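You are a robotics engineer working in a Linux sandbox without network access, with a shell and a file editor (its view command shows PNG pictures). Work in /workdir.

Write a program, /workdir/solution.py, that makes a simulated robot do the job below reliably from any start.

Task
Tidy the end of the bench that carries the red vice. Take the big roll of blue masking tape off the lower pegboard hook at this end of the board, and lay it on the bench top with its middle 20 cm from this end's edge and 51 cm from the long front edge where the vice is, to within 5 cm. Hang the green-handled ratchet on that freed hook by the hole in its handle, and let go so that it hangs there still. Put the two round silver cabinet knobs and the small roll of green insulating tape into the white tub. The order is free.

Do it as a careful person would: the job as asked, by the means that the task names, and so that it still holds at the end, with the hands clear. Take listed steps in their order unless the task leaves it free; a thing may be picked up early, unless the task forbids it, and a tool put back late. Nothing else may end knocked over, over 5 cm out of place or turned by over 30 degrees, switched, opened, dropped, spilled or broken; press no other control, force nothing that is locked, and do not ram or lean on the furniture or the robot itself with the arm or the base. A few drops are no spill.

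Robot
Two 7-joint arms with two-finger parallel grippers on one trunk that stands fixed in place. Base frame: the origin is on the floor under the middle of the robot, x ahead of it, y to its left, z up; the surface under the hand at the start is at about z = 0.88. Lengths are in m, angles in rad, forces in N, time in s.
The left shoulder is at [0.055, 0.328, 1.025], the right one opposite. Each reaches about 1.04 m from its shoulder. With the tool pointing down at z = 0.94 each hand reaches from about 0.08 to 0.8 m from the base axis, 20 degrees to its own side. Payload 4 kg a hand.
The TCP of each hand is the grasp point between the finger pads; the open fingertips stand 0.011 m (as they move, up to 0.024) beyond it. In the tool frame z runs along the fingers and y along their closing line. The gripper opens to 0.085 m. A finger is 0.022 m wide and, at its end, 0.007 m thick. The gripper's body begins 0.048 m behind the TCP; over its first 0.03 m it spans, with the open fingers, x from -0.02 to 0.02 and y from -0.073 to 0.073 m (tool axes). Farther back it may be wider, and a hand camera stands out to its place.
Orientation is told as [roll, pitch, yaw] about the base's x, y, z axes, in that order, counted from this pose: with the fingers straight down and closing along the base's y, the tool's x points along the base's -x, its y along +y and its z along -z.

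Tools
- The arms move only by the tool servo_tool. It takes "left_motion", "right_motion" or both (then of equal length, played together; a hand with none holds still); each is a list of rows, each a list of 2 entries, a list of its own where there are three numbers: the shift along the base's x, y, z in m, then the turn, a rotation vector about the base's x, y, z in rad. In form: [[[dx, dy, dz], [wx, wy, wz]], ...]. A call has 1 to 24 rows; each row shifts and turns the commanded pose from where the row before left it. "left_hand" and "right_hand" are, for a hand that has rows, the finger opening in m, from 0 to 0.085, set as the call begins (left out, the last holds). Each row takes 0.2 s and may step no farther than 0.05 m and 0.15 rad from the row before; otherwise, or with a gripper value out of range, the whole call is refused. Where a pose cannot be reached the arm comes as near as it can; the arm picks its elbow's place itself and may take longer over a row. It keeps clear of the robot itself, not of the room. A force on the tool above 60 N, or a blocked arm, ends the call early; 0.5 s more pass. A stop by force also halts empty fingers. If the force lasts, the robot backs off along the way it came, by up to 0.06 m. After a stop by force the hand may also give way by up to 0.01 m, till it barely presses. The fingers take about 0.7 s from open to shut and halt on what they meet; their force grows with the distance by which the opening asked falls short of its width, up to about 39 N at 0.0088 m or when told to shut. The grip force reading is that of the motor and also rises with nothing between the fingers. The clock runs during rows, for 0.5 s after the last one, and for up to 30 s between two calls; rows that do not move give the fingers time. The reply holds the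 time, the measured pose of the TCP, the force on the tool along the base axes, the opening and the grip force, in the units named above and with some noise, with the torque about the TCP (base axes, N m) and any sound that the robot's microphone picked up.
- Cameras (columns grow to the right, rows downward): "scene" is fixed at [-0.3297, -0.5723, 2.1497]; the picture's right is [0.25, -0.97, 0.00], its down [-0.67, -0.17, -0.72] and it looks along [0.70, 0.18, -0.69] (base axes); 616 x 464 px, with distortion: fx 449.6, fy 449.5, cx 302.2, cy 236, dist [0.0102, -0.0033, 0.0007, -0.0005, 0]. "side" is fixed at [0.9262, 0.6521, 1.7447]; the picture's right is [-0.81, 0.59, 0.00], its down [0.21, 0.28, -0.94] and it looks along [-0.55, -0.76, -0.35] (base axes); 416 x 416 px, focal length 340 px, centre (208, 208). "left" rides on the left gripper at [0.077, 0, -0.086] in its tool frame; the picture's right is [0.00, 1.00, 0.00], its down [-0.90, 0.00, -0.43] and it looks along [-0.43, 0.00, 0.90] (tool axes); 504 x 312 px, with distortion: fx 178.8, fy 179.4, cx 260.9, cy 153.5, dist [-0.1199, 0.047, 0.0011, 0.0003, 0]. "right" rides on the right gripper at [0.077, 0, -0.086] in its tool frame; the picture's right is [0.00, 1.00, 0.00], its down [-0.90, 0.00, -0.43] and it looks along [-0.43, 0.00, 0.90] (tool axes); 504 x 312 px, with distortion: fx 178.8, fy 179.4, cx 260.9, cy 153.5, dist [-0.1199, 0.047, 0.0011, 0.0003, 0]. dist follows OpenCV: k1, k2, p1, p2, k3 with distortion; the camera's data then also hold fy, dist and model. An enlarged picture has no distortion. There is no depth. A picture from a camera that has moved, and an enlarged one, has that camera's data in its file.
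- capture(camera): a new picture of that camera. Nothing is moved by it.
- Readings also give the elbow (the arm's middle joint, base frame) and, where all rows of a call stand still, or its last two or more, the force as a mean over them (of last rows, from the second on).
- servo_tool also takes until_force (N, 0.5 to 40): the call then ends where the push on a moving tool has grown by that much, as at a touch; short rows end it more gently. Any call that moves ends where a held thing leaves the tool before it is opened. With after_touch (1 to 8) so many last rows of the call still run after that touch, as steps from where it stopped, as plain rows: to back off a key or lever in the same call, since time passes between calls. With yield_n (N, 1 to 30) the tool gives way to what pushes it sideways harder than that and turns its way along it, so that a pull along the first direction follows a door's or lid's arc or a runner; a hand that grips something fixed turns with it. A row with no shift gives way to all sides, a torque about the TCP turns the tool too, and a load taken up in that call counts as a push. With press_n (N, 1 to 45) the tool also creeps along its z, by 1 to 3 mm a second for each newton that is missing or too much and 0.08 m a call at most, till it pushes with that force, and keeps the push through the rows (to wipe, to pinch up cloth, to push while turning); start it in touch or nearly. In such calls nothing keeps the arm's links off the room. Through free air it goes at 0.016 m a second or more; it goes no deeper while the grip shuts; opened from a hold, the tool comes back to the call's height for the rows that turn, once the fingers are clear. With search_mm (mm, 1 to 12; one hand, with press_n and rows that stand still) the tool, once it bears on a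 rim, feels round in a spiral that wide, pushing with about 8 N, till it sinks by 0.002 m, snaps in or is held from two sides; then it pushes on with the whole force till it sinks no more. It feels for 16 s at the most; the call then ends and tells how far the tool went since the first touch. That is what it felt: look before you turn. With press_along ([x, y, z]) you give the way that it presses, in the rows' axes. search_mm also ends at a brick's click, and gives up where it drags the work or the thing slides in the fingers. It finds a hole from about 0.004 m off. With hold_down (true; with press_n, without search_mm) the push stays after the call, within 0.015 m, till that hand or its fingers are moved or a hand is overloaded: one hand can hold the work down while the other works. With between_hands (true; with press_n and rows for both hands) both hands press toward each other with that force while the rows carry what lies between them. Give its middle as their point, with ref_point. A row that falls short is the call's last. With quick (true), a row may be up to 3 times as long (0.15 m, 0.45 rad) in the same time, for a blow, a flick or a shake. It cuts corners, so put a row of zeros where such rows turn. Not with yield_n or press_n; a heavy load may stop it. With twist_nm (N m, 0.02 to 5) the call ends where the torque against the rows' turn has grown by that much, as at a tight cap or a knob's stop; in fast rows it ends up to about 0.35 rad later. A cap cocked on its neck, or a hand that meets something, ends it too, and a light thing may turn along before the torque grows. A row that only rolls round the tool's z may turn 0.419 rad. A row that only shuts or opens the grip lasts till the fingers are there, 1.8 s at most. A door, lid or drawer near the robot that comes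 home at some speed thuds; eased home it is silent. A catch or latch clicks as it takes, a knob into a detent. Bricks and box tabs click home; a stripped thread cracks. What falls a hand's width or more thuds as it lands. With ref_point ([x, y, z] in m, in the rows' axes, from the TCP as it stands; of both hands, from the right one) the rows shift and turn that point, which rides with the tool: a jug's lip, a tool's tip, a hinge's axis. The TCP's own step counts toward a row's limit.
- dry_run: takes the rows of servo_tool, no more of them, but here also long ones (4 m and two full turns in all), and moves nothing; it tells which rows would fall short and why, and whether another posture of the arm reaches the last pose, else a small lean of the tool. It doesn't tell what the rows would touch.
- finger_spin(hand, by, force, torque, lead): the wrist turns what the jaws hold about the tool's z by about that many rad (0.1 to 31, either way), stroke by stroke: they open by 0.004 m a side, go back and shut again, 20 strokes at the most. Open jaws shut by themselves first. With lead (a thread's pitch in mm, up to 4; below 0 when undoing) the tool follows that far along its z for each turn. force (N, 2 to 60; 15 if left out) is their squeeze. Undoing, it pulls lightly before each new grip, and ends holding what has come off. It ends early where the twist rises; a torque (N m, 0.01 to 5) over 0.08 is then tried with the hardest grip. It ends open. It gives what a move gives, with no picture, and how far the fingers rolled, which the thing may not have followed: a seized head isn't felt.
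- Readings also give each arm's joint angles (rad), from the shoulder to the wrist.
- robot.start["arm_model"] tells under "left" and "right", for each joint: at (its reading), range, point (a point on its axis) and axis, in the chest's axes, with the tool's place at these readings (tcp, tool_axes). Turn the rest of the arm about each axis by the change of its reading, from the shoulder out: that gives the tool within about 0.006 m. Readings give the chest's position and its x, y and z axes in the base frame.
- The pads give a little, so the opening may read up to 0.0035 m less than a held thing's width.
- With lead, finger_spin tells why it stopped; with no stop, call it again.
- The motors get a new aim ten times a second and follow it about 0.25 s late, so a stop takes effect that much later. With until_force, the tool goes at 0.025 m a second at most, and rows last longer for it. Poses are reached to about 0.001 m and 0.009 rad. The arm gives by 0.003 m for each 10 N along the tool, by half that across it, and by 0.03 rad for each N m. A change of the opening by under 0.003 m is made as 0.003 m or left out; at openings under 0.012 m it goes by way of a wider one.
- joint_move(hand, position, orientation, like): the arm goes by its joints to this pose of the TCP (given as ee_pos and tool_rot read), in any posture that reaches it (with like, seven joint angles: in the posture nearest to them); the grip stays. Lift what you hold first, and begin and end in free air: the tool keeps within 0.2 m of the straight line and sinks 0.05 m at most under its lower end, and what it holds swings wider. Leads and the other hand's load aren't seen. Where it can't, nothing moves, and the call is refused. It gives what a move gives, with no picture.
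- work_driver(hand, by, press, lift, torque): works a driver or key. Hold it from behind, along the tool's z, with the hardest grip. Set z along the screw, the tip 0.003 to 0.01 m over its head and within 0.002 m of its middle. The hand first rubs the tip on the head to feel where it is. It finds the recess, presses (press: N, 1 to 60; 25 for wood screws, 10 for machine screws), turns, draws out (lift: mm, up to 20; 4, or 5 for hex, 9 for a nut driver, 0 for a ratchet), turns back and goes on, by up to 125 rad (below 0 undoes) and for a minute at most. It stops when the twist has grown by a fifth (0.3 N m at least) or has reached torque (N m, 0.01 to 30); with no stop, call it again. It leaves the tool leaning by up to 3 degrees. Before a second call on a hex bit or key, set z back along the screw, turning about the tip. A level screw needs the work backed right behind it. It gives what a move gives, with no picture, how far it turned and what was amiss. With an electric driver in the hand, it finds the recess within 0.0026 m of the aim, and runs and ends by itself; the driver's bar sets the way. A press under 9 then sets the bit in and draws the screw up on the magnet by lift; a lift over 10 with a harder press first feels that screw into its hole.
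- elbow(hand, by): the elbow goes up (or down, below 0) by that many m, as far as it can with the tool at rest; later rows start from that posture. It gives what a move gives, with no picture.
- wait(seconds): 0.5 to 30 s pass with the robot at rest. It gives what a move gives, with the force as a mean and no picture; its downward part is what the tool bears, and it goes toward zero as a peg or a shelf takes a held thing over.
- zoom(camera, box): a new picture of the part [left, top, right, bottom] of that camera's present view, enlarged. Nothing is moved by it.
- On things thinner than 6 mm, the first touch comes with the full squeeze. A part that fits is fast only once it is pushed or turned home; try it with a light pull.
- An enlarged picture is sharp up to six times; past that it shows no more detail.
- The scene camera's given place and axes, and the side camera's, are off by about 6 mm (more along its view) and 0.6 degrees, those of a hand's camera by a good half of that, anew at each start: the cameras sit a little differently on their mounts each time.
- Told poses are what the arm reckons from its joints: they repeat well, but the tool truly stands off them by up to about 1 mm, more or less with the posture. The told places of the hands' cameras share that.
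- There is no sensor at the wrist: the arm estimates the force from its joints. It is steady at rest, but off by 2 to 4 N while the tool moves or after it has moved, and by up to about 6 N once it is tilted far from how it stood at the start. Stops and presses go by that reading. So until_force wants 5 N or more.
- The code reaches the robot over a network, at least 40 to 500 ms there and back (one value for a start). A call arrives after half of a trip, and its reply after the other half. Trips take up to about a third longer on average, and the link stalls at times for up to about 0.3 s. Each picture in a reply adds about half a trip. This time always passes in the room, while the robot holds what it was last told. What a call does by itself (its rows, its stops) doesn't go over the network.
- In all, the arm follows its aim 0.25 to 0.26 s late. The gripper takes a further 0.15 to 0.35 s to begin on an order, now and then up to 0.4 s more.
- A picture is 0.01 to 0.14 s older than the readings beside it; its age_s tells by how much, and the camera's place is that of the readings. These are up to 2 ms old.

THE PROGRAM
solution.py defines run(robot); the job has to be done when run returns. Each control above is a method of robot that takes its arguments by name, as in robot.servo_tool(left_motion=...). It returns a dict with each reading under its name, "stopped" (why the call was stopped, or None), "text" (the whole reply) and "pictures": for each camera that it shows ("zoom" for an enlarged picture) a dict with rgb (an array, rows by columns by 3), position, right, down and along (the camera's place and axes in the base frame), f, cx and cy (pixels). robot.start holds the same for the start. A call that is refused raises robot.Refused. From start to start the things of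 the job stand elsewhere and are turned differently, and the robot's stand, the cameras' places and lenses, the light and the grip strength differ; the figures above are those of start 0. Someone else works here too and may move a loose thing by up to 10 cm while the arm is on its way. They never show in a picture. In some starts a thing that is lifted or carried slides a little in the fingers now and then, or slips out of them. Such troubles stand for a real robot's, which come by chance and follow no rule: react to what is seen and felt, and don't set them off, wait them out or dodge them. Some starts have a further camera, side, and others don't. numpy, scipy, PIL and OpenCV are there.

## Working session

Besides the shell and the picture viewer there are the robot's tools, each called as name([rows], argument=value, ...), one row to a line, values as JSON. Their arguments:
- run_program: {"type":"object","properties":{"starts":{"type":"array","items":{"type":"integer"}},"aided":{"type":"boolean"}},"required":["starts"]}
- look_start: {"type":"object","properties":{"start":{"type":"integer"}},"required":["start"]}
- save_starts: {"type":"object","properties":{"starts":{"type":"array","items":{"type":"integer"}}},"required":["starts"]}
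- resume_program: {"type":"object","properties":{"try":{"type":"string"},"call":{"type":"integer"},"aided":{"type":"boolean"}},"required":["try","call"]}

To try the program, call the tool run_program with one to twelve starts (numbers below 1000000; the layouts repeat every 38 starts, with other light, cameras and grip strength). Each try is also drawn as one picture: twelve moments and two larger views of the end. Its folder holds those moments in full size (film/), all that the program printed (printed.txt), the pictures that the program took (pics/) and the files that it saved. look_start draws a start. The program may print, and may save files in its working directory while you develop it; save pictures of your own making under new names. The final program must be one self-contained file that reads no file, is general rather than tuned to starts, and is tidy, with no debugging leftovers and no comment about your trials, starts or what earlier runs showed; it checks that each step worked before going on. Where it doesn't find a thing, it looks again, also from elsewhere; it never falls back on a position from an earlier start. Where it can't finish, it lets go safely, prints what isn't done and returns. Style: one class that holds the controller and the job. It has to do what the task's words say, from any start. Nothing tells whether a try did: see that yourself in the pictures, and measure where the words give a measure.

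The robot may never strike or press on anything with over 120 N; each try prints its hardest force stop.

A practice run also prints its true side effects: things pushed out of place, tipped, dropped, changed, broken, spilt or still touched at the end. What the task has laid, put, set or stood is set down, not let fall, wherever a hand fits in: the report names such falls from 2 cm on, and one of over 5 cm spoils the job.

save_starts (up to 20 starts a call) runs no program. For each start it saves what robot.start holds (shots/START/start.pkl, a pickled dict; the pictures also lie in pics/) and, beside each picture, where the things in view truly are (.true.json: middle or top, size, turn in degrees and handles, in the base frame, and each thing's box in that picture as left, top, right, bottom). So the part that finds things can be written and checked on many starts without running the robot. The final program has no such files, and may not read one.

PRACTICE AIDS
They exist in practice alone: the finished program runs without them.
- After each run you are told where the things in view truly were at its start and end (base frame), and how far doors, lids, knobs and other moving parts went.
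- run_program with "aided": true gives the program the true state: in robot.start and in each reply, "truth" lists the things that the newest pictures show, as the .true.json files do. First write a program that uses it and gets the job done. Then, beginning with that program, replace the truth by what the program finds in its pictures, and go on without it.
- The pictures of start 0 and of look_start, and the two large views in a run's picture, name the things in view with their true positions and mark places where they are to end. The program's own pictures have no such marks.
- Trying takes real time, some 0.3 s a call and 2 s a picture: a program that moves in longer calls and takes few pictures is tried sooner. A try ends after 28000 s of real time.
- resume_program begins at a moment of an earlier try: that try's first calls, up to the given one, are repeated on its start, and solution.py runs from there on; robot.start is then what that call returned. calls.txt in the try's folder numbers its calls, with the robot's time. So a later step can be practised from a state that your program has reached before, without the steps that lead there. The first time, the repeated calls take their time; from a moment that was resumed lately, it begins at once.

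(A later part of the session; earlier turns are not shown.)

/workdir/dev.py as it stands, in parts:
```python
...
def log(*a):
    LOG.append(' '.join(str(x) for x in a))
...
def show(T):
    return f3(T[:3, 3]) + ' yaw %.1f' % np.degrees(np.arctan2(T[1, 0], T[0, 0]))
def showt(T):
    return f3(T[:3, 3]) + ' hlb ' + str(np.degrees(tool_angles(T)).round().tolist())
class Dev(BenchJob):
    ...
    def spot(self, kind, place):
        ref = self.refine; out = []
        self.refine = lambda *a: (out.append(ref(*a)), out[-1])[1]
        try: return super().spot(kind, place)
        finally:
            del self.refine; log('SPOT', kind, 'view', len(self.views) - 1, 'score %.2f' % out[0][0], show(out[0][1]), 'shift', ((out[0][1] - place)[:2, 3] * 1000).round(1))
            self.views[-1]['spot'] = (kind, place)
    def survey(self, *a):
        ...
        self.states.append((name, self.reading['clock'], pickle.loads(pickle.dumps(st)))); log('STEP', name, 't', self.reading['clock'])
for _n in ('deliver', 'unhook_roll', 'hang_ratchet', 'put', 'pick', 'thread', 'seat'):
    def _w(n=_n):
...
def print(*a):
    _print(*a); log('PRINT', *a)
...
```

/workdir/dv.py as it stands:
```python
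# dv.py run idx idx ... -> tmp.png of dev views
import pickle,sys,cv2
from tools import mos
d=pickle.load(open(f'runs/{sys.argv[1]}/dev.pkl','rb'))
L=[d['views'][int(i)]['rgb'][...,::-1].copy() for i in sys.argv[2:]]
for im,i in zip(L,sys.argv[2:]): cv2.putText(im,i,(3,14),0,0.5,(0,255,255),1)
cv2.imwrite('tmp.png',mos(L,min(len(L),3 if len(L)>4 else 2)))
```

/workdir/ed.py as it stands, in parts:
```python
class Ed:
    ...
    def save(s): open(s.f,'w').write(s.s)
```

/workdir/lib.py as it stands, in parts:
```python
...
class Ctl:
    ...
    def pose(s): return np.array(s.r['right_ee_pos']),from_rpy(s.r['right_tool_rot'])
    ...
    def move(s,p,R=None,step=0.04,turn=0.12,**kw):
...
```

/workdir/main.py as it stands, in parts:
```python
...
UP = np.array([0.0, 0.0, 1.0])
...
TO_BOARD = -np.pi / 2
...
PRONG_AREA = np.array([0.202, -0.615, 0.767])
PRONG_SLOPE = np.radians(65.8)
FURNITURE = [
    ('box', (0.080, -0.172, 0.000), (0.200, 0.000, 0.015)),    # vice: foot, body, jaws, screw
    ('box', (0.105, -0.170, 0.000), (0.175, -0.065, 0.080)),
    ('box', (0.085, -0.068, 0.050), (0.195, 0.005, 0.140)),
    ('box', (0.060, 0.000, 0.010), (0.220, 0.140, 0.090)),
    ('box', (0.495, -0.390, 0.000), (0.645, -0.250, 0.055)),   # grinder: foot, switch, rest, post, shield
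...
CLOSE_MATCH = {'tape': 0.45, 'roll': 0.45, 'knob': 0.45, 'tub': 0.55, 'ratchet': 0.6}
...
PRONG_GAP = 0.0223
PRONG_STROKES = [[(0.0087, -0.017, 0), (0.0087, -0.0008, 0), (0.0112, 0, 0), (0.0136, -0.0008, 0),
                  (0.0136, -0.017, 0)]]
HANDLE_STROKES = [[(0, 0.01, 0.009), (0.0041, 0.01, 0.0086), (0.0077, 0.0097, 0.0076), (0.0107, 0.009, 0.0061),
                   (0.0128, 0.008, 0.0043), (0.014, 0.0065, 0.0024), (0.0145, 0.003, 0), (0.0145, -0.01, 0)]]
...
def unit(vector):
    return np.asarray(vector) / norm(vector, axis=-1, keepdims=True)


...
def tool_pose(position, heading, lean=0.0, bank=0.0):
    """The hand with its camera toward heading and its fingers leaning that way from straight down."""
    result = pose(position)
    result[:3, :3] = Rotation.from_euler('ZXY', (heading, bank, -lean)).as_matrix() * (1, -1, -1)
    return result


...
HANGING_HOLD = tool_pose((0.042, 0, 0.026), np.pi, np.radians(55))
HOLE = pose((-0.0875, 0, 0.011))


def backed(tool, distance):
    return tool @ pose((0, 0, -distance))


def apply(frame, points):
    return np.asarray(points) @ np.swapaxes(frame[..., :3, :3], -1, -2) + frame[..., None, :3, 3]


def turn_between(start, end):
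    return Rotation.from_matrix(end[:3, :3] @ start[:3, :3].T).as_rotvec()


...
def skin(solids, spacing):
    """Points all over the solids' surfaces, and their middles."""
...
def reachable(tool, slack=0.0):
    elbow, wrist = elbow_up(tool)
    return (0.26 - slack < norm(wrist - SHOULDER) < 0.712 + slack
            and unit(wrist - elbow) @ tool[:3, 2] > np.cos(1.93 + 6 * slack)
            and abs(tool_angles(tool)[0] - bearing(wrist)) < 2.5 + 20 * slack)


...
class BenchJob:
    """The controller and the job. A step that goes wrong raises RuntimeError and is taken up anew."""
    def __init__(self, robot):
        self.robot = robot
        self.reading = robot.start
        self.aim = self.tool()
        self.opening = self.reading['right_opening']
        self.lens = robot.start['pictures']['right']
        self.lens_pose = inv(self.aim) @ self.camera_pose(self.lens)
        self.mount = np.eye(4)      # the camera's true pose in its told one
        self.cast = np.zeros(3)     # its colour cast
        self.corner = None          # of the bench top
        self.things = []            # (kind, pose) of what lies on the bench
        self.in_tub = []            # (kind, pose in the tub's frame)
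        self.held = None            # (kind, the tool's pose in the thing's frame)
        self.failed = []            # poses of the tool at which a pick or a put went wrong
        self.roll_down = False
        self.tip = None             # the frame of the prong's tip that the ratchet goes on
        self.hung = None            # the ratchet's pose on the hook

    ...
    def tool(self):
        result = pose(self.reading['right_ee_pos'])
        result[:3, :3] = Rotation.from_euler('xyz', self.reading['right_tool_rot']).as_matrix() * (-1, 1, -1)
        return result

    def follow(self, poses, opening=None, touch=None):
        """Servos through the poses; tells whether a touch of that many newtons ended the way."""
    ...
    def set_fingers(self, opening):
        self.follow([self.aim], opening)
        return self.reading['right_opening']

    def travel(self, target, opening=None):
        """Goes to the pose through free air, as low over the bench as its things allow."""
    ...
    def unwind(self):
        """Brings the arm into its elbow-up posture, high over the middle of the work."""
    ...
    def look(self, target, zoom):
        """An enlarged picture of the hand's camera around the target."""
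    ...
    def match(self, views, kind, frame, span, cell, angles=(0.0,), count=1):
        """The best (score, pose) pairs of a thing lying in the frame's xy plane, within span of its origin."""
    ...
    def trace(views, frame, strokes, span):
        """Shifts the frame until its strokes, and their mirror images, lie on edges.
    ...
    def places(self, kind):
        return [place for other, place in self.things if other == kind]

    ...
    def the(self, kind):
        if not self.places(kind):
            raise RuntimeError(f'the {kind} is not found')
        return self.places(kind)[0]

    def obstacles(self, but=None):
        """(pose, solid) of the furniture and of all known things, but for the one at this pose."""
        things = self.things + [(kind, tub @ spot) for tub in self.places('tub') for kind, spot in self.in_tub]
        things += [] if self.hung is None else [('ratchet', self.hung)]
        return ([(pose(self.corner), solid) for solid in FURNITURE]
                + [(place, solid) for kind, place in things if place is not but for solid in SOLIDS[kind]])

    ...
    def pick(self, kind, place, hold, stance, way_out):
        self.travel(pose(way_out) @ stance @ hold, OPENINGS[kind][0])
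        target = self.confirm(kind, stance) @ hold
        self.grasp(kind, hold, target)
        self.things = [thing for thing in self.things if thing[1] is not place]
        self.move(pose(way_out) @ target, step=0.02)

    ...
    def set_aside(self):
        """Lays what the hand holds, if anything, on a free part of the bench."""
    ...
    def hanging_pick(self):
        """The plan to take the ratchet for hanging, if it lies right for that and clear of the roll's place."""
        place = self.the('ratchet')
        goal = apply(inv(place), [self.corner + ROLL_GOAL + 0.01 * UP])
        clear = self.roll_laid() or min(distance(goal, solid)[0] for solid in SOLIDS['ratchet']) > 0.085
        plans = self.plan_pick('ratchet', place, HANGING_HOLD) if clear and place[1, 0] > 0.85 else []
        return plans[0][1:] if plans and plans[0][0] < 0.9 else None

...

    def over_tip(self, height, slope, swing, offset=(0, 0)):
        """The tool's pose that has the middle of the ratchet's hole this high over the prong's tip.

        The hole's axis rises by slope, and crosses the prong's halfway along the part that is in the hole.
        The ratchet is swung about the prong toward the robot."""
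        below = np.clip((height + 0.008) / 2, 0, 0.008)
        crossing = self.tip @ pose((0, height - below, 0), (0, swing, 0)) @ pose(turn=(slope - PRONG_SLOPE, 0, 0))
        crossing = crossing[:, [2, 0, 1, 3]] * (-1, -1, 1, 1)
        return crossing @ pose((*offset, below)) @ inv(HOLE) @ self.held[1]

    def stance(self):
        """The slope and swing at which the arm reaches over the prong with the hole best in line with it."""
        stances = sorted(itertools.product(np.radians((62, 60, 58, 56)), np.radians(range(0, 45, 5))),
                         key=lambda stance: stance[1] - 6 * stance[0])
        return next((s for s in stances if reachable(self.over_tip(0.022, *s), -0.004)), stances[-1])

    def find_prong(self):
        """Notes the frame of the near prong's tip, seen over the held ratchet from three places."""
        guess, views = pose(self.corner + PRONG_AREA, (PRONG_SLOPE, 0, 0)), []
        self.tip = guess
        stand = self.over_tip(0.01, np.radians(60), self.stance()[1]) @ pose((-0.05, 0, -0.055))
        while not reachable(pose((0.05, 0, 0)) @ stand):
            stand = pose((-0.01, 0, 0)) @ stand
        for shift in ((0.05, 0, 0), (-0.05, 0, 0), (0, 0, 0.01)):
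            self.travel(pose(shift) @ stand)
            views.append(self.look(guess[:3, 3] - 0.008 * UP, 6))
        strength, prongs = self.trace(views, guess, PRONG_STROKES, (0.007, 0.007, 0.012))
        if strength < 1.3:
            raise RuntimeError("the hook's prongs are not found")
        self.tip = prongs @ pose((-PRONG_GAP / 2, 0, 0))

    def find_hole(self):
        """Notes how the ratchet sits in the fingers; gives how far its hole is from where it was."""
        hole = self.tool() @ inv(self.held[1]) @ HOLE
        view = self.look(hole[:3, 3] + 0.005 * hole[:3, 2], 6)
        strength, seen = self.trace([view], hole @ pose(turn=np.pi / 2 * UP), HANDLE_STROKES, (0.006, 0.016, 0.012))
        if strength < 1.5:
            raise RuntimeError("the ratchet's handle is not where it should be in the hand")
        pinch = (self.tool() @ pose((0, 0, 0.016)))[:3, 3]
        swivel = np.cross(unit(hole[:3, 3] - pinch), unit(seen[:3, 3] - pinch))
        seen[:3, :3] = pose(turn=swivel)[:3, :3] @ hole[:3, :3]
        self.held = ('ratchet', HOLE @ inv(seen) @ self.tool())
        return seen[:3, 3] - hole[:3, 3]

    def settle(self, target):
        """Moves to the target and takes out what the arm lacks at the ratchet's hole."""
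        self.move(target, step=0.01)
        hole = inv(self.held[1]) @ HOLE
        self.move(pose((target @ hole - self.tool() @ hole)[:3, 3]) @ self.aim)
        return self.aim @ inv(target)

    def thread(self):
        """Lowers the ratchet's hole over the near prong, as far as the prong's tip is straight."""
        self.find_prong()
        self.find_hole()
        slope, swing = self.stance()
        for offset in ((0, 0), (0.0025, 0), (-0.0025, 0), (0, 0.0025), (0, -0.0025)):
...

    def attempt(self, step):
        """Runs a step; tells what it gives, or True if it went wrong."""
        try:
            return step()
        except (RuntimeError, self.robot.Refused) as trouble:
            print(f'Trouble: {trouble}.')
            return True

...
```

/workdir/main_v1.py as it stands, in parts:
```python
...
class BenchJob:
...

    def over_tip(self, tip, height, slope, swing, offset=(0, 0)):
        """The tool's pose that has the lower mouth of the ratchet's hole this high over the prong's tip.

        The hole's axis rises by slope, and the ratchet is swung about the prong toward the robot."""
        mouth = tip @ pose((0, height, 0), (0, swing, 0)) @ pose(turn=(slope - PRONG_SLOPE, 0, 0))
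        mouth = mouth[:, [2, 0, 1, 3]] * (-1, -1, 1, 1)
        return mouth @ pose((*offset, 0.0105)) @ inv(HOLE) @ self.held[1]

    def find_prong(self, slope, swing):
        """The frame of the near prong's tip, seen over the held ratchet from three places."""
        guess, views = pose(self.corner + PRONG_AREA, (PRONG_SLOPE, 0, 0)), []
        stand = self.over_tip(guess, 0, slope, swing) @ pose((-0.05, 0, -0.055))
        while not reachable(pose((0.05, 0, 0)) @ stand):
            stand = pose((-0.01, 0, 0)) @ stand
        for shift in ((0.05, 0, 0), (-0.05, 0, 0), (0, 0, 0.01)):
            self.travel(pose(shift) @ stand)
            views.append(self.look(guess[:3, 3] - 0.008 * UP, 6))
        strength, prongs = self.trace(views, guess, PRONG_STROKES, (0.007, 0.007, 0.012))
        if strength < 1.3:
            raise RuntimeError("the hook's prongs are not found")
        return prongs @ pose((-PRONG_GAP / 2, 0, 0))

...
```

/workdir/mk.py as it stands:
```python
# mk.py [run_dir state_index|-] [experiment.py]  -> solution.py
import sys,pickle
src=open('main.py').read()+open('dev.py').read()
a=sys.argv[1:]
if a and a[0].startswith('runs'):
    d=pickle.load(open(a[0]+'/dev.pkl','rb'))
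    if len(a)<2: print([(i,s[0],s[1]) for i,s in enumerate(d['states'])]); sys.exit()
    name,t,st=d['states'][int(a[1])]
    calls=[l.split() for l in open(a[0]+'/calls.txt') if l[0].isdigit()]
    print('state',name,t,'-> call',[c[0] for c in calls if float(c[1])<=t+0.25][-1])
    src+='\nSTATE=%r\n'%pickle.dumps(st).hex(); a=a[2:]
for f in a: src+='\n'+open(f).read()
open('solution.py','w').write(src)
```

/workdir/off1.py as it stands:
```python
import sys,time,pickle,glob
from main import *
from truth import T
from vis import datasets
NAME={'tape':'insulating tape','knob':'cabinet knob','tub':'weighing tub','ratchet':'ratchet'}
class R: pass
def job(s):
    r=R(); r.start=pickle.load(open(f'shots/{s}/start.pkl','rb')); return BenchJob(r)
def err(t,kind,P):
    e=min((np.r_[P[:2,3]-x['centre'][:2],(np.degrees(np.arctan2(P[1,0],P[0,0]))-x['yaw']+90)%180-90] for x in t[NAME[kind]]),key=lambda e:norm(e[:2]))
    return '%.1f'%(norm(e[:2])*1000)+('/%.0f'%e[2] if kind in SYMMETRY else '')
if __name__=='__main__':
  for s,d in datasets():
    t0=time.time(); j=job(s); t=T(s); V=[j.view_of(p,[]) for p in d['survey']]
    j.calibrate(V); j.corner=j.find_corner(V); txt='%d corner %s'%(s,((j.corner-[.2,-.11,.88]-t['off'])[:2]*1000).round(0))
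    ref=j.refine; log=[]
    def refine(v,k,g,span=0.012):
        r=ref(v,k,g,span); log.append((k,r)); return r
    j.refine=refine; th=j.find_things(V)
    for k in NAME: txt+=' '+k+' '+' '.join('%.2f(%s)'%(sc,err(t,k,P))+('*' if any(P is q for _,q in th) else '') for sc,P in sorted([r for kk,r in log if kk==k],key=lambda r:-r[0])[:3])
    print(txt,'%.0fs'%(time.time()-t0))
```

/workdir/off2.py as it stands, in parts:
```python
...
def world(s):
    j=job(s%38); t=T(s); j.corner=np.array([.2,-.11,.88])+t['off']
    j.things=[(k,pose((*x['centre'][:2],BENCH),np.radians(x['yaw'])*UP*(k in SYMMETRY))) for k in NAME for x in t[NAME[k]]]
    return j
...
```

```bash
cd /workdir && cp e.py e47.py && cat > e.py <<'EOF'
def EXPERIMENT(j):
    j.reading=j.robot.wait(seconds=0.5); j.aim=j.tool()
    top=j.tip[:3,3]; corner=(j.tip@pose((0,-0.0195,0)))[:3,3]
    def frame(slope,ahead=0.0):
        s=np.radians(slope); ax=np.array([0,np.cos(s),np.sin(s)]); x=np.array([0,np.sin(s),-np.cos(s)])
        F=np.eye(4); F[:3,0]=x; F[:3,2]=ax; F[:3,1]=np.cross(ax,x); F[:3,3]=corner-0.002*x+ax*((slope-35)*0.00038-ahead)
        return F
    def at(slope,swing,ahead=0.0): return frame(slope,ahead)@pose(turn=(0,0,np.radians(swing)))@inv(HOLE)@hold
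    def line(*stops,step=0.03,turn=0.12):
        out=[]; a=j.aim
        for b in stops:
            w=turn_between(a,b); n=1+int(max(norm((b-a)[:3,3])/step,norm(w)/turn))
            for k in range(1,n+1):
                p=pose(a[:3,3]+(b-a)[:3,3]*k/n,w*k/n); p[:3,:3]=p[:3,:3]@a[:3,:3]; out.append(p)
            a=b
        return out
    hold=j.held[1]
    j.move(at(51,5),at(51,24),step=0.02); j.move(at(42,24,0.002),step=0.01)
    j.held=None; j.set_fingers(0.036)
    j.move(j.aim @ pose((0.012, 0, -0.06)), j.aim @ pose((0.012, 0, -0.12)), step=0.015)
    psi=np.radians(20); sw=np.radians(23)
    G=np.eye(4); G[:3,2]=(-np.sin(psi),-np.cos(psi),0); G[:3,0]=(-np.cos(psi),np.sin(psi),0); G[:3,1]=np.cross(G[:3,2],G[:3,0])
    G[:3,3]=0.025*np.array([np.cos(sw),np.sin(sw),0])-0.010*G[:3,2]
    grip=frame(41)@G; pre=backed(grip,0.06)
    print('reach',reachable(grip),reachable(pre),showt(grip))
    mid=pose((-0.04,0.10,-0.03))@pre
    j.follow(line(pose((-0.1,0.02,0))@j.aim,mid,pre),opening=0.042)
    j.look(corner,3)
    print('touch',j.follow(line(grip,step=0.01),touch=8)); j.look(corner,3)
    print('w',j.set_fingers(0))
    def rep(tag):
        r=j.reading; H=j.tool()@inv(G); F=np.array(r['right_contact_force']); M=np.array(r['right_torque'])
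        print(tag,'t%.0f'%r['clock'],'F',(F@H[:3,:3]).round(0),'M',(M@H[:3,:3]).round(2),'h',((H[:3,3]-frame(35)[:3,3])@frame(35)[:3,:3]*1000).round(1),'sl %.1f'%np.degrees(np.arctan2(H[2,2],H[1,2])),'w',r['right_opening'],(r['stopped'] or '')[:60])
    j.reading=j.robot.wait(seconds=0.5); rep('grip')
    for force,drop in ((15,0),(25,1),(25,1),(32,1),(32,1),(32,2),(32,2),(32,2),(32,2),(25,3),(15,3)):
        H=j.tool()@inv(G); a=np.radians(2); d=np.radians(drop)/12
        rows=[[[0,0,0],[float(w-d),0,0]] for w in (a,-a,-a,a)*3]+[[[0,0,0],[0,0,0]]]*2
        j.reading=j.robot.servo_tool(right_motion=rows,press_n=force,press_along=(-H[:3,2]).tolist(),ref_point=(H[:3,3]-j.tool()[:3,3]).tolist()); rep('%d'%force)
    log(j.reading['text'])
    j.aim=j.tool(); j.look(corner,3)
    j.set_fingers(0.042); j.follow(line(backed(j.aim,0.06),step=0.01)); j.look(corner,3); j.robot.wait(seconds=2); j.look(corner-0.05*UP,2)
EOF
python3 mk.py runs/034_start1 2 e.py
```

```text
state end 258.4 -> call 118
```

resume_program(try="runs/034_start1", call=118)

```text
start 1: the program ran to its end; ended at 322 s after 26 calls; force stops 0; side effects: none; picture: runs/048_start1/film.png
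truly, at the start (base frame, m): masking tape middle [0.402, -0.794, 1.591], turned -11.0 degrees; ratchet middle [0.396, -0.448, 0.896], turned 44.0 degrees; bottom right pegboard hook top [0.402, -0.761, 1.629], turned 180.0 degrees; insulating tape middle [0.438, -0.289, 0.889], turned -11.0 degrees; weighing tub inside top [0.643, -0.212, 0.883], turned -114.0 degrees; cabinet knob middle [0.345, -0.33, 0.892], turned -28.0 degrees; cabinet knob middle [0.451, -0.172, 0.892], turned -45.0 degrees; vice jaw middle [0.34, -0.097, 0.958], slid to 0.0 (shut 0.0, open 0.064); weighing tub middle [0.643, -0.212, 0.905], turned -114.0 degrees; vice screw handle middle [0.316, -0.007, 0.93], turned to 0.0 degrees (shut 0.0, open 3840.0); bench grinder wheels middle [0.77, -0.43, 1.005], turned to 0.0 degrees (shut 0.0, open 180.0)
truly, at the end (base frame, m): 
truly, parts that move: vice jaw slides from 0 (shut) to 64 (open) mm: 0 at the start, 0 to 0 on the way, 0 at the end; vice screw handle turns from 0 (shut) to 3840 (open) degrees: 0 at the start, 0 to 0 on the way, 0 at the end; bench grinder wheels turns from 0 (shut) to 180 (open) degrees: 0 at the start, 0 to 0 on the way, 0 at the end; bench grinder switch turns from -7 (shut) to 7 (open) degrees: -7 at the start, -7 to -7 on the way, -7 at the end
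reach True True (0.3720 -0.7160 1.6128) hlb [0.0, 110.0, 41.0]
touch False
w 0.0229
grip t279 F [ 1. -2.  1.] M [ 0.2   0.33 -0.42] h [0.1 0.3 1.6] sl 41.0 w 0.0229 
15 t283 F [-6. -3. 14.] M [ 0.28  0.09 -0.25] h [0.2 0.3 1.9] sl 40.4 w 0.0229 
25 t286 F [-8. -3. 25.] M [ 0.58 -0.26 -0.56] h [0.  0.4 2. ] sl 39.9 w 0.0229 
25 t290 F [-8. -2. 25.] M [ 0.37 -0.54 -0.23] h [0.1 0.6 2.2] sl 39.3 w 0.0232 
32 t293 F [-10.  -3.  30.] M [ 0.37 -0.45 -0.69] h [0.7 0.3 2.7] sl 38.0 w 0.0239 
32 t296 F [-12.  -3.  32.] M [ 0.67 -0.84 -0.19] h [0.7 0.3 3.2] sl 37.0 w 0.0245 
32 t300 F [-11.  -3.  31.] M [ 0.26 -0.53 -0.49] h [1.  0.3 3.9] sl 35.0 w 0.0252 
32 t303 F [-12.  -3.  30.] M [ 0.49 -0.85 -0.24] h [0.8 0.3 4.7] sl 33.1 w 0.0259 
32 t307 F [-15.  -3.  30.] M [ 0.66 -0.74 -0.49] h [0.3 0.4 5.3] sl 31.2 w 0.0268 
32 t310 F [-17.  -3.  32.] M [ 0.54 -1.07 -0.37] h [-0.1  0.5  6.1] sl 29.2 w 0.0275 
25 t314 F [-19.  -4.  23.] M [ 0.65 -0.56 -0.54] h [-0.4  0.5  7.3] sl 26.6 w 0.0284 
15 t317 F [-19.  -6.  14.] M [ 0.8  -0.49 -0.35] h [-0.3  0.9  8.5] sl 23.9 w 0.0295 
Traceback (most recent call last):
  File "solution.py", line 1184, in run
    try: (EXPERIMENT or Dev.work)(job)
         ~~~~~~~~~~~~~~~~~~~~~~~~^^^^^
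  File "solution.py", line 1230, in EXPERIMENT
    j.set_fingers(0.042); j.follow(line(backed(j.aim,0.06),step=0.01)); j.look(corner,3); j.robot.wait(seconds=2); j.look(corner-0.05*UP,2)
                          ~~~~~~~~^^^^^^^^^^^^^^^^^^^^^^^^^^^^^^^^^^^^
  File "solution.py", line 1131, in follow
    try: return super().follow(poses, opening, touch)
                ~~~~~~~~~~~~~~^^^^^^^^^^^^^^^^^^^^^^^
  File "solution.py", line 339, in follow
    raise RuntimeError(f'the arm was stopped: {stopped}' if stopped else 'the arm fell short')
RuntimeError: the arm fell short
```

```bash
cd /workdir; tail -5 runs/048_start1/log.txt | cut -c1-700; python3 dv.py 048_start1 0 1 2
```

```text
  File "solution.py", line 339, in follow
    raise RuntimeError(f'the arm was stopped: {stopped}' if stopped else 'the arm fell short')
RuntimeError: the arm fell short

STEP end t 322.0
```

View /workdir/tmp.png

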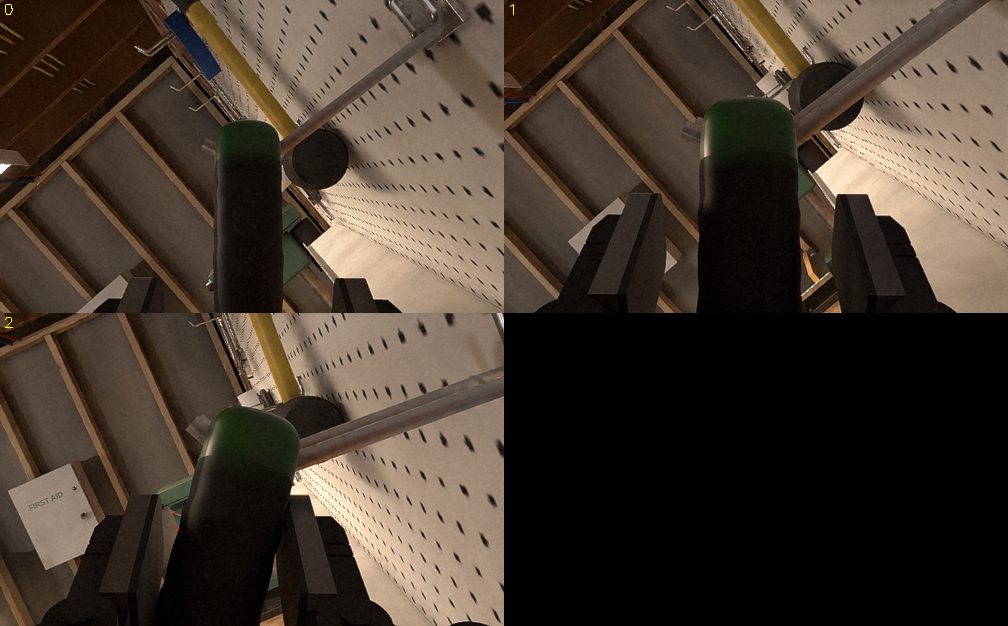

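```bash
cd /workdir && tail -22 runs/048_start1/calls.txt | cut -c1-100
```

```text
123 264.7 s servo_tool
124 267.3 s servo_tool
125 272.5 s servo_tool
126 272.7 s zoom
127 275.8 s servo_tool
128 276.0 s zoom
129 278.0 s servo_tool
130 279.2 s wait
131 282.6 s servo_tool
132 286.1 s servo_tool
133 289.6 s servo_tool
134 293.0 s servo_tool
135 296.5 s servo_tool
136 299.9 s servo_tool
137 303.4 s servo_tool
138 306.9 s servo_tool
139 310.3 s servo_tool
140 313.8 s servo_tool
141 317.2 s servo_tool
142 317.4 s zoom
143 320.0 s servo_tool
144 322.0 s servo_tool
```

```bash
cd /workdir && cp e.py e48.py && cat > e.py <<'EOF'
def EXPERIMENT(j):
    j.reading=j.robot.wait(seconds=0.5); j.aim=j.tool(); j.held=None
    top=j.tip[:3,3]; corner=(j.tip@pose((0,-0.0195,0)))[:3,3]
    def frame(slope,ahead=0.0):
        s=np.radians(slope); ax=np.array([0,np.cos(s),np.sin(s)]); x=np.array([0,np.sin(s),-np.cos(s)])
        F=np.eye(4); F[:3,0]=x; F[:3,2]=ax; F[:3,1]=np.cross(ax,x); F[:3,3]=corner-0.002*x+ax*((slope-35)*0.00038-ahead)
        return F
    psi=np.radians(20); sw=np.radians(23)
    G=np.eye(4); G[:3,2]=(-np.sin(psi),-np.cos(psi),0); G[:3,0]=(-np.cos(psi),np.sin(psi),0); G[:3,1]=np.cross(G[:3,2],G[:3,0])
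    G[:3,3]=0.025*np.array([np.cos(sw),np.sin(sw),0])-0.010*G[:3,2]
    def rep(tag):
        r=j.reading; H=j.tool()@inv(G); F=np.array(r['right_contact_force']); M=np.array(r['right_torque'])+np.cross(j.tool()[:3,3]-H[:3,3],F)
        print(tag,'t%.0f'%r['clock'],'F',(F@H[:3,:3]).round(0),'M',(M@H[:3,:3]).round(2),'h',((H[:3,3]-frame(35)[:3,3])@frame(35)[:3,:3]*1000).round(1),'sl %.1f'%np.degrees(np.arctan2(H[2,2],H[1,2])),'sw %.1f'%np.degrees(np.arcsin(-H[0,0])),'w',r['right_opening'],(r['stopped'] or '')[:60])
    rep('grip')
    for force,amp,drop in ((20,3,0),(30,3,0),(30,3,1),(30,3,1),(30,5,1),(30,5,1),(36,5,1),(36,5,1),(36,3,1),(36,3,2),(30,3,2),(30,3,2)):
        H=j.tool()@inv(G); a=np.radians(amp); d=np.radians(drop)/20
        rows=[[[0,0,0],(w*H[:3,2]-(d,0,0)).tolist()] for w in (a,-a,-a,a)*5]+[[[0,0,0],[0,0,0]]]*3
        j.reading=j.robot.servo_tool(right_motion=rows,press_n=force,press_along=(-H[:3,2]).tolist(),ref_point=(H[:3,3]-j.tool()[:3,3]).tolist()); rep('%d %d'%(force,amp))
    log(j.reading['text'])
    j.aim=j.tool(); j.look(corner,3)
    j.set_fingers(0.042); j.robot.wait(seconds=2); j.look(corner,3)
EOF
python3 mk.py runs/034_start1 2 e.py
```

```text
state end 258.4 -> call 118
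```

resume_program(try="runs/048_start1", call=130)

```text
start 1: the program ran to its end; ended at 349 s after 18 calls; force stops 0; side effects: none; picture: runs/049_start1/film.png
truly, at the start (base frame, m): masking tape middle [0.402, -0.794, 1.591], turned -11.0 degrees; ratchet middle [0.396, -0.448, 0.896], turned 44.0 degrees; bottom right pegboard hook top [0.402, -0.761, 1.629], turned 180.0 degrees; insulating tape middle [0.438, -0.289, 0.889], turned -11.0 degrees; weighing tub inside top [0.643, -0.212, 0.883], turned -114.0 degrees; cabinet knob middle [0.345, -0.33, 0.892], turned -28.0 degrees; cabinet knob middle [0.451, -0.172, 0.892], turned -45.0 degrees; vice jaw middle [0.34, -0.097, 0.958], slid to 0.0 (shut 0.0, open 0.064); weighing tub middle [0.643, -0.212, 0.905], turned -114.0 degrees; vice screw handle middle [0.316, -0.007, 0.93], turned to 0.0 degrees (shut 0.0, open 3840.0); bench grinder wheels middle [0.77, -0.43, 1.005], turned to 0.0 degrees (shut 0.0, open 180.0)
truly, at the end (base frame, m): 
truly, parts that move: vice jaw slides from 0 (shut) to 64 (open) mm: 0 at the start, 0 to 0 on the way, 0 at the end; vice screw handle turns from 0 (shut) to 3840 (open) degrees: 0 at the start, 0 to 0 on the way, 0 at the end; bench grinder wheels turns from 0 (shut) to 180 (open) degrees: 0 at the start, 0 to 0 on the way, 0 at the end
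grip t281 F [ 1. -2.  1.] M [ 0.43  0.28 -0.45] h [0.2 0.4 1.7] sl 41.0 sw -0.0 w 0.0229 
20 3 t286 F [-4. -3. 21.] M [ 0.97 -0.56 -0.78] h [ 1.6 -0.3  1.7] sl 40.3 sw -0.3 w 0.0229 
30 3 t291 F [-4. -3. 30.] M [ 1.06 -0.9  -0.42] h [ 3.  -0.8  2. ] sl 40.0 sw -0.5 w 0.0229 
30 3 t296 F [-2. -2. 30.] M [ 1.43 -1.03 -0.64] h [ 4.  -1.8  2.3] sl 39.1 sw -0.4 w 0.0232 
30 3 t302 F [-2. -4. 30.] M [ 1.27 -0.94 -0.45] h [ 4.5 -2.3  2.6] sl 38.4 sw 0.1 w 0.0232 
30 5 t307 F [-0. -1. 31.] M [ 1.4  -1.12 -0.46] h [ 6.1 -3.   3. ] sl 37.5 sw 0.0 w 0.0232 
30 5 t312 F [ 3. -3. 30.] M [ 1.35 -1.02 -0.58] h [ 7.5 -3.9  3.4] sl 36.4 sw 0.4 w 0.0236 
36 5 t318 F [ 4. -1.  5.] M [ 0.66 -0.44 -0.54] h [ 8.7 -5.1  3.8] sl 35.8 sw 0.4 w 0.0236 stopped in row 23 (right hand): the arm was blocked; the com
36 5 t323 F [-1. -2. 36.] M [ 1.67 -1.19 -0.41] h [ 12.6 -10.5   5.4] sl 33.3 sw 0.4 w 0.0245 
36 3 t328 F [ 0. -7. 37.] M [ 1.96 -1.42 -0.82] h [ 13.5 -12.4   5.8] sl 32.3 sw 0.8 w 0.0245 
36 3 t334 F [-3. -6. 36.] M [ 2.15 -1.75 -0.43] h [ 13.1 -12.5   6.2] sl 30.9 sw 1.0 w 0.0256 
30 3 t339 F [-5. -7. 32.] M [ 1.78 -1.89 -0.19] h [ 12.5 -12.7   6.4] sl 29.7 sw 1.1 w 0.0259 
30 3 t344 F [-7. -7. 30.] M [ 1.72 -1.97 -0.28] h [ 12.3 -11.6   7.2] sl 28.0 sw 1.2 w 0.0272
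```

```bash
cd /workdir; cat ed.py; cat > t.py <<'EOF'
from ed import Ed
e=Ed()
src=open('main.py').read()
a=src.index("    def find_prong(self):"); b=src.index("    def attempt(self, step):")
new='''    def find_prong(self):
        """Notes the frame of the near prong's tip, seen over the held ratchet from three places."""
        area, views = pose(self.corner + PRONG_AREA, (PRONG_SLOPE, 0, 0)), []
        stand = self.over_tip(area, 0.01, np.radians(60), self.stance(area)[1]) @ pose((-0.05, 0, -0.055))
        while not reachable(pose((0.05, 0, 0)) @ stand):
            stand = pose((-0.01, 0, 0)) @ stand
        for shift in ((0.05, 0, 0), (-0.05, 0, 0), (0, 0, 0.01)):
            self.travel(pose(shift) @ stand)
            views.append(self.look(area[:3, 3] - 0.008 * UP, 6))
        strength, prongs = self.trace(views, area, PRONG_STROKES, (0.007, 0.007, 0.012))
        if strength < 1.3:
            raise RuntimeError("the hook's prongs are not found")
        return prongs @ pose((-PRONG_GAP / 2, 0, 0))

    def find_hole(self):
        """Notes how the ratchet sits in the fingers; gives how far its hole is from where it was."""
        hole = self.tool() @ inv(self.held[1]) @ HOLE
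        view = self.look(hole[:3, 3] + 0.005 * hole[:3, 2], 6)
        strength, seen = self.trace([view], hole @ pose(turn=np.pi / 2 * UP), HANDLE_STROKES, (0.006, 0.016, 0.012))
        if strength < 1.5:
            raise RuntimeError("the ratchet's handle is not where it should be in the hand")
        pinch = (self.tool() @ pose((0, 0, 0.016)))[:3, 3]
        swivel = np.cross(unit(hole[:3, 3] - pinch), unit(seen[:3, 3] - pinch))
        seen[:3, :3] = pose(turn=swivel)[:3, :3] @ hole[:3, :3]
        self.held = ('ratchet', HOLE @ inv(seen) @ self.tool())
        return seen[:3, 3] - hole[:3, 3]

    def settle(self, target):
        """Moves to the target and takes out what the arm lacks at the ratchet's hole."""
        self.move(target, step=0.01)
        hole = inv(self.held[1]) @ HOLE
        self.move(pose((target @ hole - self.tool() @ hole)[:3, 3]) @ self.aim)
        return self.aim @ inv(target)

    def thread(self):
        """Lowers the ratchet's hole over the near prong's tip and down to its bend; gives the tip's frame."""
        tip = self.find_prong()
        for offset in AIMS:
            self.find_hole()
            slope, swing = self.stance(tip)
            self.move(backed(self.over_tip(tip, 0.022, slope, swing), 0.04))
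            self.move(self.over_tip(tip, 0.02, slope, swing, offset), step=0.02)
            self.find_hole()
            lack = self.settle(self.over_tip(tip, 0.013, slope, swing, offset))
            self.move(lack @ self.over_tip(tip, 0.002, slope, swing, offset), step=0.003)
            hold = self.held[1]
            if self.find_hole() @ tip[:3, 1] < 0.003:
                self.held = ('ratchet', hold)
                self.move(lack @ self.over_tip(tip, -0.009, slope, swing, offset), step=0.003)
                if self.caught():
                    self.move(lack @ self.over_tip(tip, -0.012, np.radians(53), swing),
                              lack @ self.over_tip(tip, -BEND, HANGING_SLOPE, swing), step=0.003, touch=8)
                    return tip
            self.move(self.over_tip(tip, 0.022, slope, swing), step=0.01)
        raise RuntimeError('the hole does not go over the prong')

    def caught(self):
        """Whether the prong holds the ratchet back when the hand draws it away a little."""
        start = self.aim
        away = (self.tool() @ inv(self.held[1]))[:3, 0]
        held_back = self.move(pose(0.009 * away) @ start, step=0.0015, touch=6)
        self.move(start)
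        return held_back

    def check_hanging(self):
        """Waits until two looks from one place show the ratchet at rest on the prong."""
        hole = self.tip @ pose((0, -BEND, 0), (HANGING_SLOPE - PRONG_SLOPE - np.pi / 2, 0, 0))
        place = hole @ pose(turn=np.pi / 2 * UP) @ inv(HOLE)
        for offset in ((-0.05, 0.25, -0.04), (-0.13, 0.24, -0.04)):
            self.travel(tool_pose(self.tip[:3, 3] + offset, TO_BOARD - 2.5 * offset[0], np.pi / 2))
            last = None
            for _ in range(4):
                self.robot.wait(seconds=2)
                view = self.look(place[:3, 3], 2)
                score, seen = self.match([view], 'ratchet', place, 0.06, 0.002, np.arange(-0.3, 0.8, 0.04))[0]
                if score < CLOSE_MATCH['ratchet'] or norm((seen @ HOLE - hole)[:3, 3]) > 0.02:
                    break
                if last is not None and norm((seen - last)[:3, 3]) < 0.003:
                    self.hung = seen
                    return
                last = seen
        raise RuntimeError('the ratchet is not seen hanging still')

    def hang_ratchet(self):
        self.set_aside()
        if not self.places('roll'):
            raise RuntimeError('the hook is not free')
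        if self.places('ratchet') or self.tip is None:
            plan = self.hanging_pick()
            if not plan:
                raise RuntimeError('the ratchet does not lie right to be taken for hanging')
            self.unwind()
            self.pick('ratchet', self.the('ratchet'), HANGING_HOLD, *plan)
            try:
                self.tip = self.thread()
            except RuntimeError:
                self.move(*(pose((0, y, 0.028)) @ self.aim for y in (0.012, 0.08)), touch=20)
                raise
            self.held = None
            self.set_fingers(0.036)
            self.move(self.aim @ pose((0.012, 0, -0.06)), self.aim @ pose((0.03, 0, -0.1)), step=0.015)
        self.check_hanging()

'''
src=src[:a]+new+src[b:]
src=src.replace("def over_tip(self, height, slope, swing, offset=(0, 0)):","def over_tip(self, tip, height, slope, swing, offset=(0, 0)):")
src=src.replace("crossing = self.tip @ pose((0, height","crossing = tip @ pose((0, height")
src=src.replace("def stance(self):","def stance(self, tip):").replace("reachable(self.over_tip(0.022, *s), -0.004)","reachable(self.over_tip(tip, 0.022, *s), -0.004)")
src=src.replace('"""Notes the frame of the near prong\'s tip, seen','"""The frame of the near prong\'s tip, seen')
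src=src.replace("HOLE = pose((-0.0875, 0, 0.011))\n","""HOLE = pose((-0.0875, 0, 0.011))
AIMS = ((0, 0), (-0.0025, 0), (0.0025, 0), (-0.005, 0), (0.005, 0), (0, 0.0025), (0, -0.0025))
BEND = 0.0155   # the hole comes to rest this far down the prong's tip, its axis rising by the slope below
HANGING_SLOPE = np.radians(45)
""")
src=src.replace("# the frame of the prong's tip that the ratchet goes on","# the frame of the prong's tip that the ratchet was put on")
open('main.py','w').write(src)
d=open('dev.py').read()
d=d.replace("""        ref = self.refine
        def f(*a):
            r = ref(*a); log('HANG view', len(self.views) - 1, 'score %.2f' % r[0], show(r[1])); return r
        self.refine = f
        try: return super().check_hanging()
        finally: del self.refine""","""        ref = self.match
        def f(*a):
            r = ref(*a); log('HANG view', len(self.views) - 1, 'score %.2f' % r[0][0], 'hole', (((r[0][1] @ HOLE)[:3, 3] - self.tip[:3, 3]) * 1000).round(1), 'swing %.0f' % np.degrees(np.arcsin(-r[0][1][0, 0]))); return r
        self.match = f
        try: return super().check_hanging()
        finally: del self.match""").replace("'thread', 'seat'","'thread', 'check_hanging'")
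open('dev.py','w').write(d)
EOF
python3 t.py; python3 - <<'EOF'
from main import *
tip=pose((0.39,-0.725,1.647),(PRONG_SLOPE,0,0))
hole = tip @ pose((0, -BEND, 0), (HANGING_SLOPE - PRONG_SLOPE - np.pi / 2, 0, 0))
place = hole @ pose(turn=np.pi / 2 * UP) @ inv(HOLE)
print(place.round(3))
j=BenchJob.__new__(BenchJob); j.held=('ratchet',HANGING_HOLD)
print((j.over_tip(tip,-BEND,HANGING_SLOPE,0)@inv(HANGING_HOLD)).round(3))
print((j.over_tip(tip,-BEND,HANGING_SLOPE,0.5)@inv(HANGING_HOLD)).round(3))
print((place@pose(turn=0.5*UP)).round(3))
EOF
```

```text
class Ed:
    def __init__(s,f='main.py'): s.f=f; s.s=open(f).read()
    def rep(s,a,b,n=1):
        assert s.s.count(a)==n,(a,s.s.count(a)); s.s=s.s.replace(a,b)
    def between(s,a,b,new):
        i=s.s.index(a); j=s.s.index(b,i); s.s=s.s[:i]+new+s.s[j:]
    def save(s): open(s.f,'w').write(s.s)
[[ 0.    -1.     0.     0.39 ]
 [ 0.707  0.     0.707 -0.677]
 [-0.707 -0.     0.707  1.563]
 [ 0.     0.     0.     1.   ]]
[[-0.    -1.    -0.     0.39 ]
 [ 0.707  0.     0.707 -0.677]
 [-0.707 -0.     0.707  1.563]
 [ 0.     0.     0.     1.   ]]
[[-0.448 -0.878 -0.17   0.353]
 [ 0.603 -0.437  0.667 -0.686]
 [-0.66   0.197  0.725  1.567]
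 [ 0.     0.     0.     1.   ]]
[[-0.479 -0.878  0.     0.39 ]
 [ 0.621 -0.339  0.707 -0.677]
 [-0.621  0.339  0.707  1.563]
 [ 0.     0.     0.     1.   ]]
```

```bash
cd /workdir && python3 mk.py && cat > t.py <<'EOF'
from off2 import *
from PIL import Image, ImageDraw
def draw(s):
    j=world(s); S=900; im=Image.new('RGB',(560,560),'white'); d=ImageDraw.Draw(im)
    def px(p): q=p-j.corner; return (20+q[0]*S, 20-q[1]*S)
    for fr,so in j.obstacles():
        if so is FURNITURE[-1]: continue
        pts=apply(fr,skin([so],0.01)); h=cv2.convexHull(np.array([px(p) for p in pts],np.float32))[:,0]
        d.polygon([tuple(x) for x in h],outline='red' if so in FURNITURE else 'blue')
    d.text((5,545),str(s),fill='black'); return im
out=Image.new('RGB',(1680,560))
for k,s in enumerate((8,17,26)): out.paste(draw(s),(560*k,0)); print(s,[(k,(p[:2,3]-world(s).corner[:2]).round(3).tolist()) for k,p in world(s).things])
out.save('tmp.png')
EOF
python3 t.py
```

```text
8 [('tape', [0.319, -0.061]), ('knob', [0.356, -0.425]), ('knob', [0.061, -0.11]), ('tub', [0.267, -0.206]), ('ratchet', [0.169, -0.415])]
17 [('tape', [0.451, -0.055]), ('knob', [0.059, -0.346]), ('knob', [0.063, -0.26]), ('tub', [0.351, -0.454]), ('ratchet', [0.322, -0.256])]
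26 [('tape', [0.485, -0.219]), ('knob', [0.205, -0.312]), ('knob', [0.224, -0.144]), ('tub', [0.371, -0.124]), ('ratchet', [0.217, -0.424])]
```

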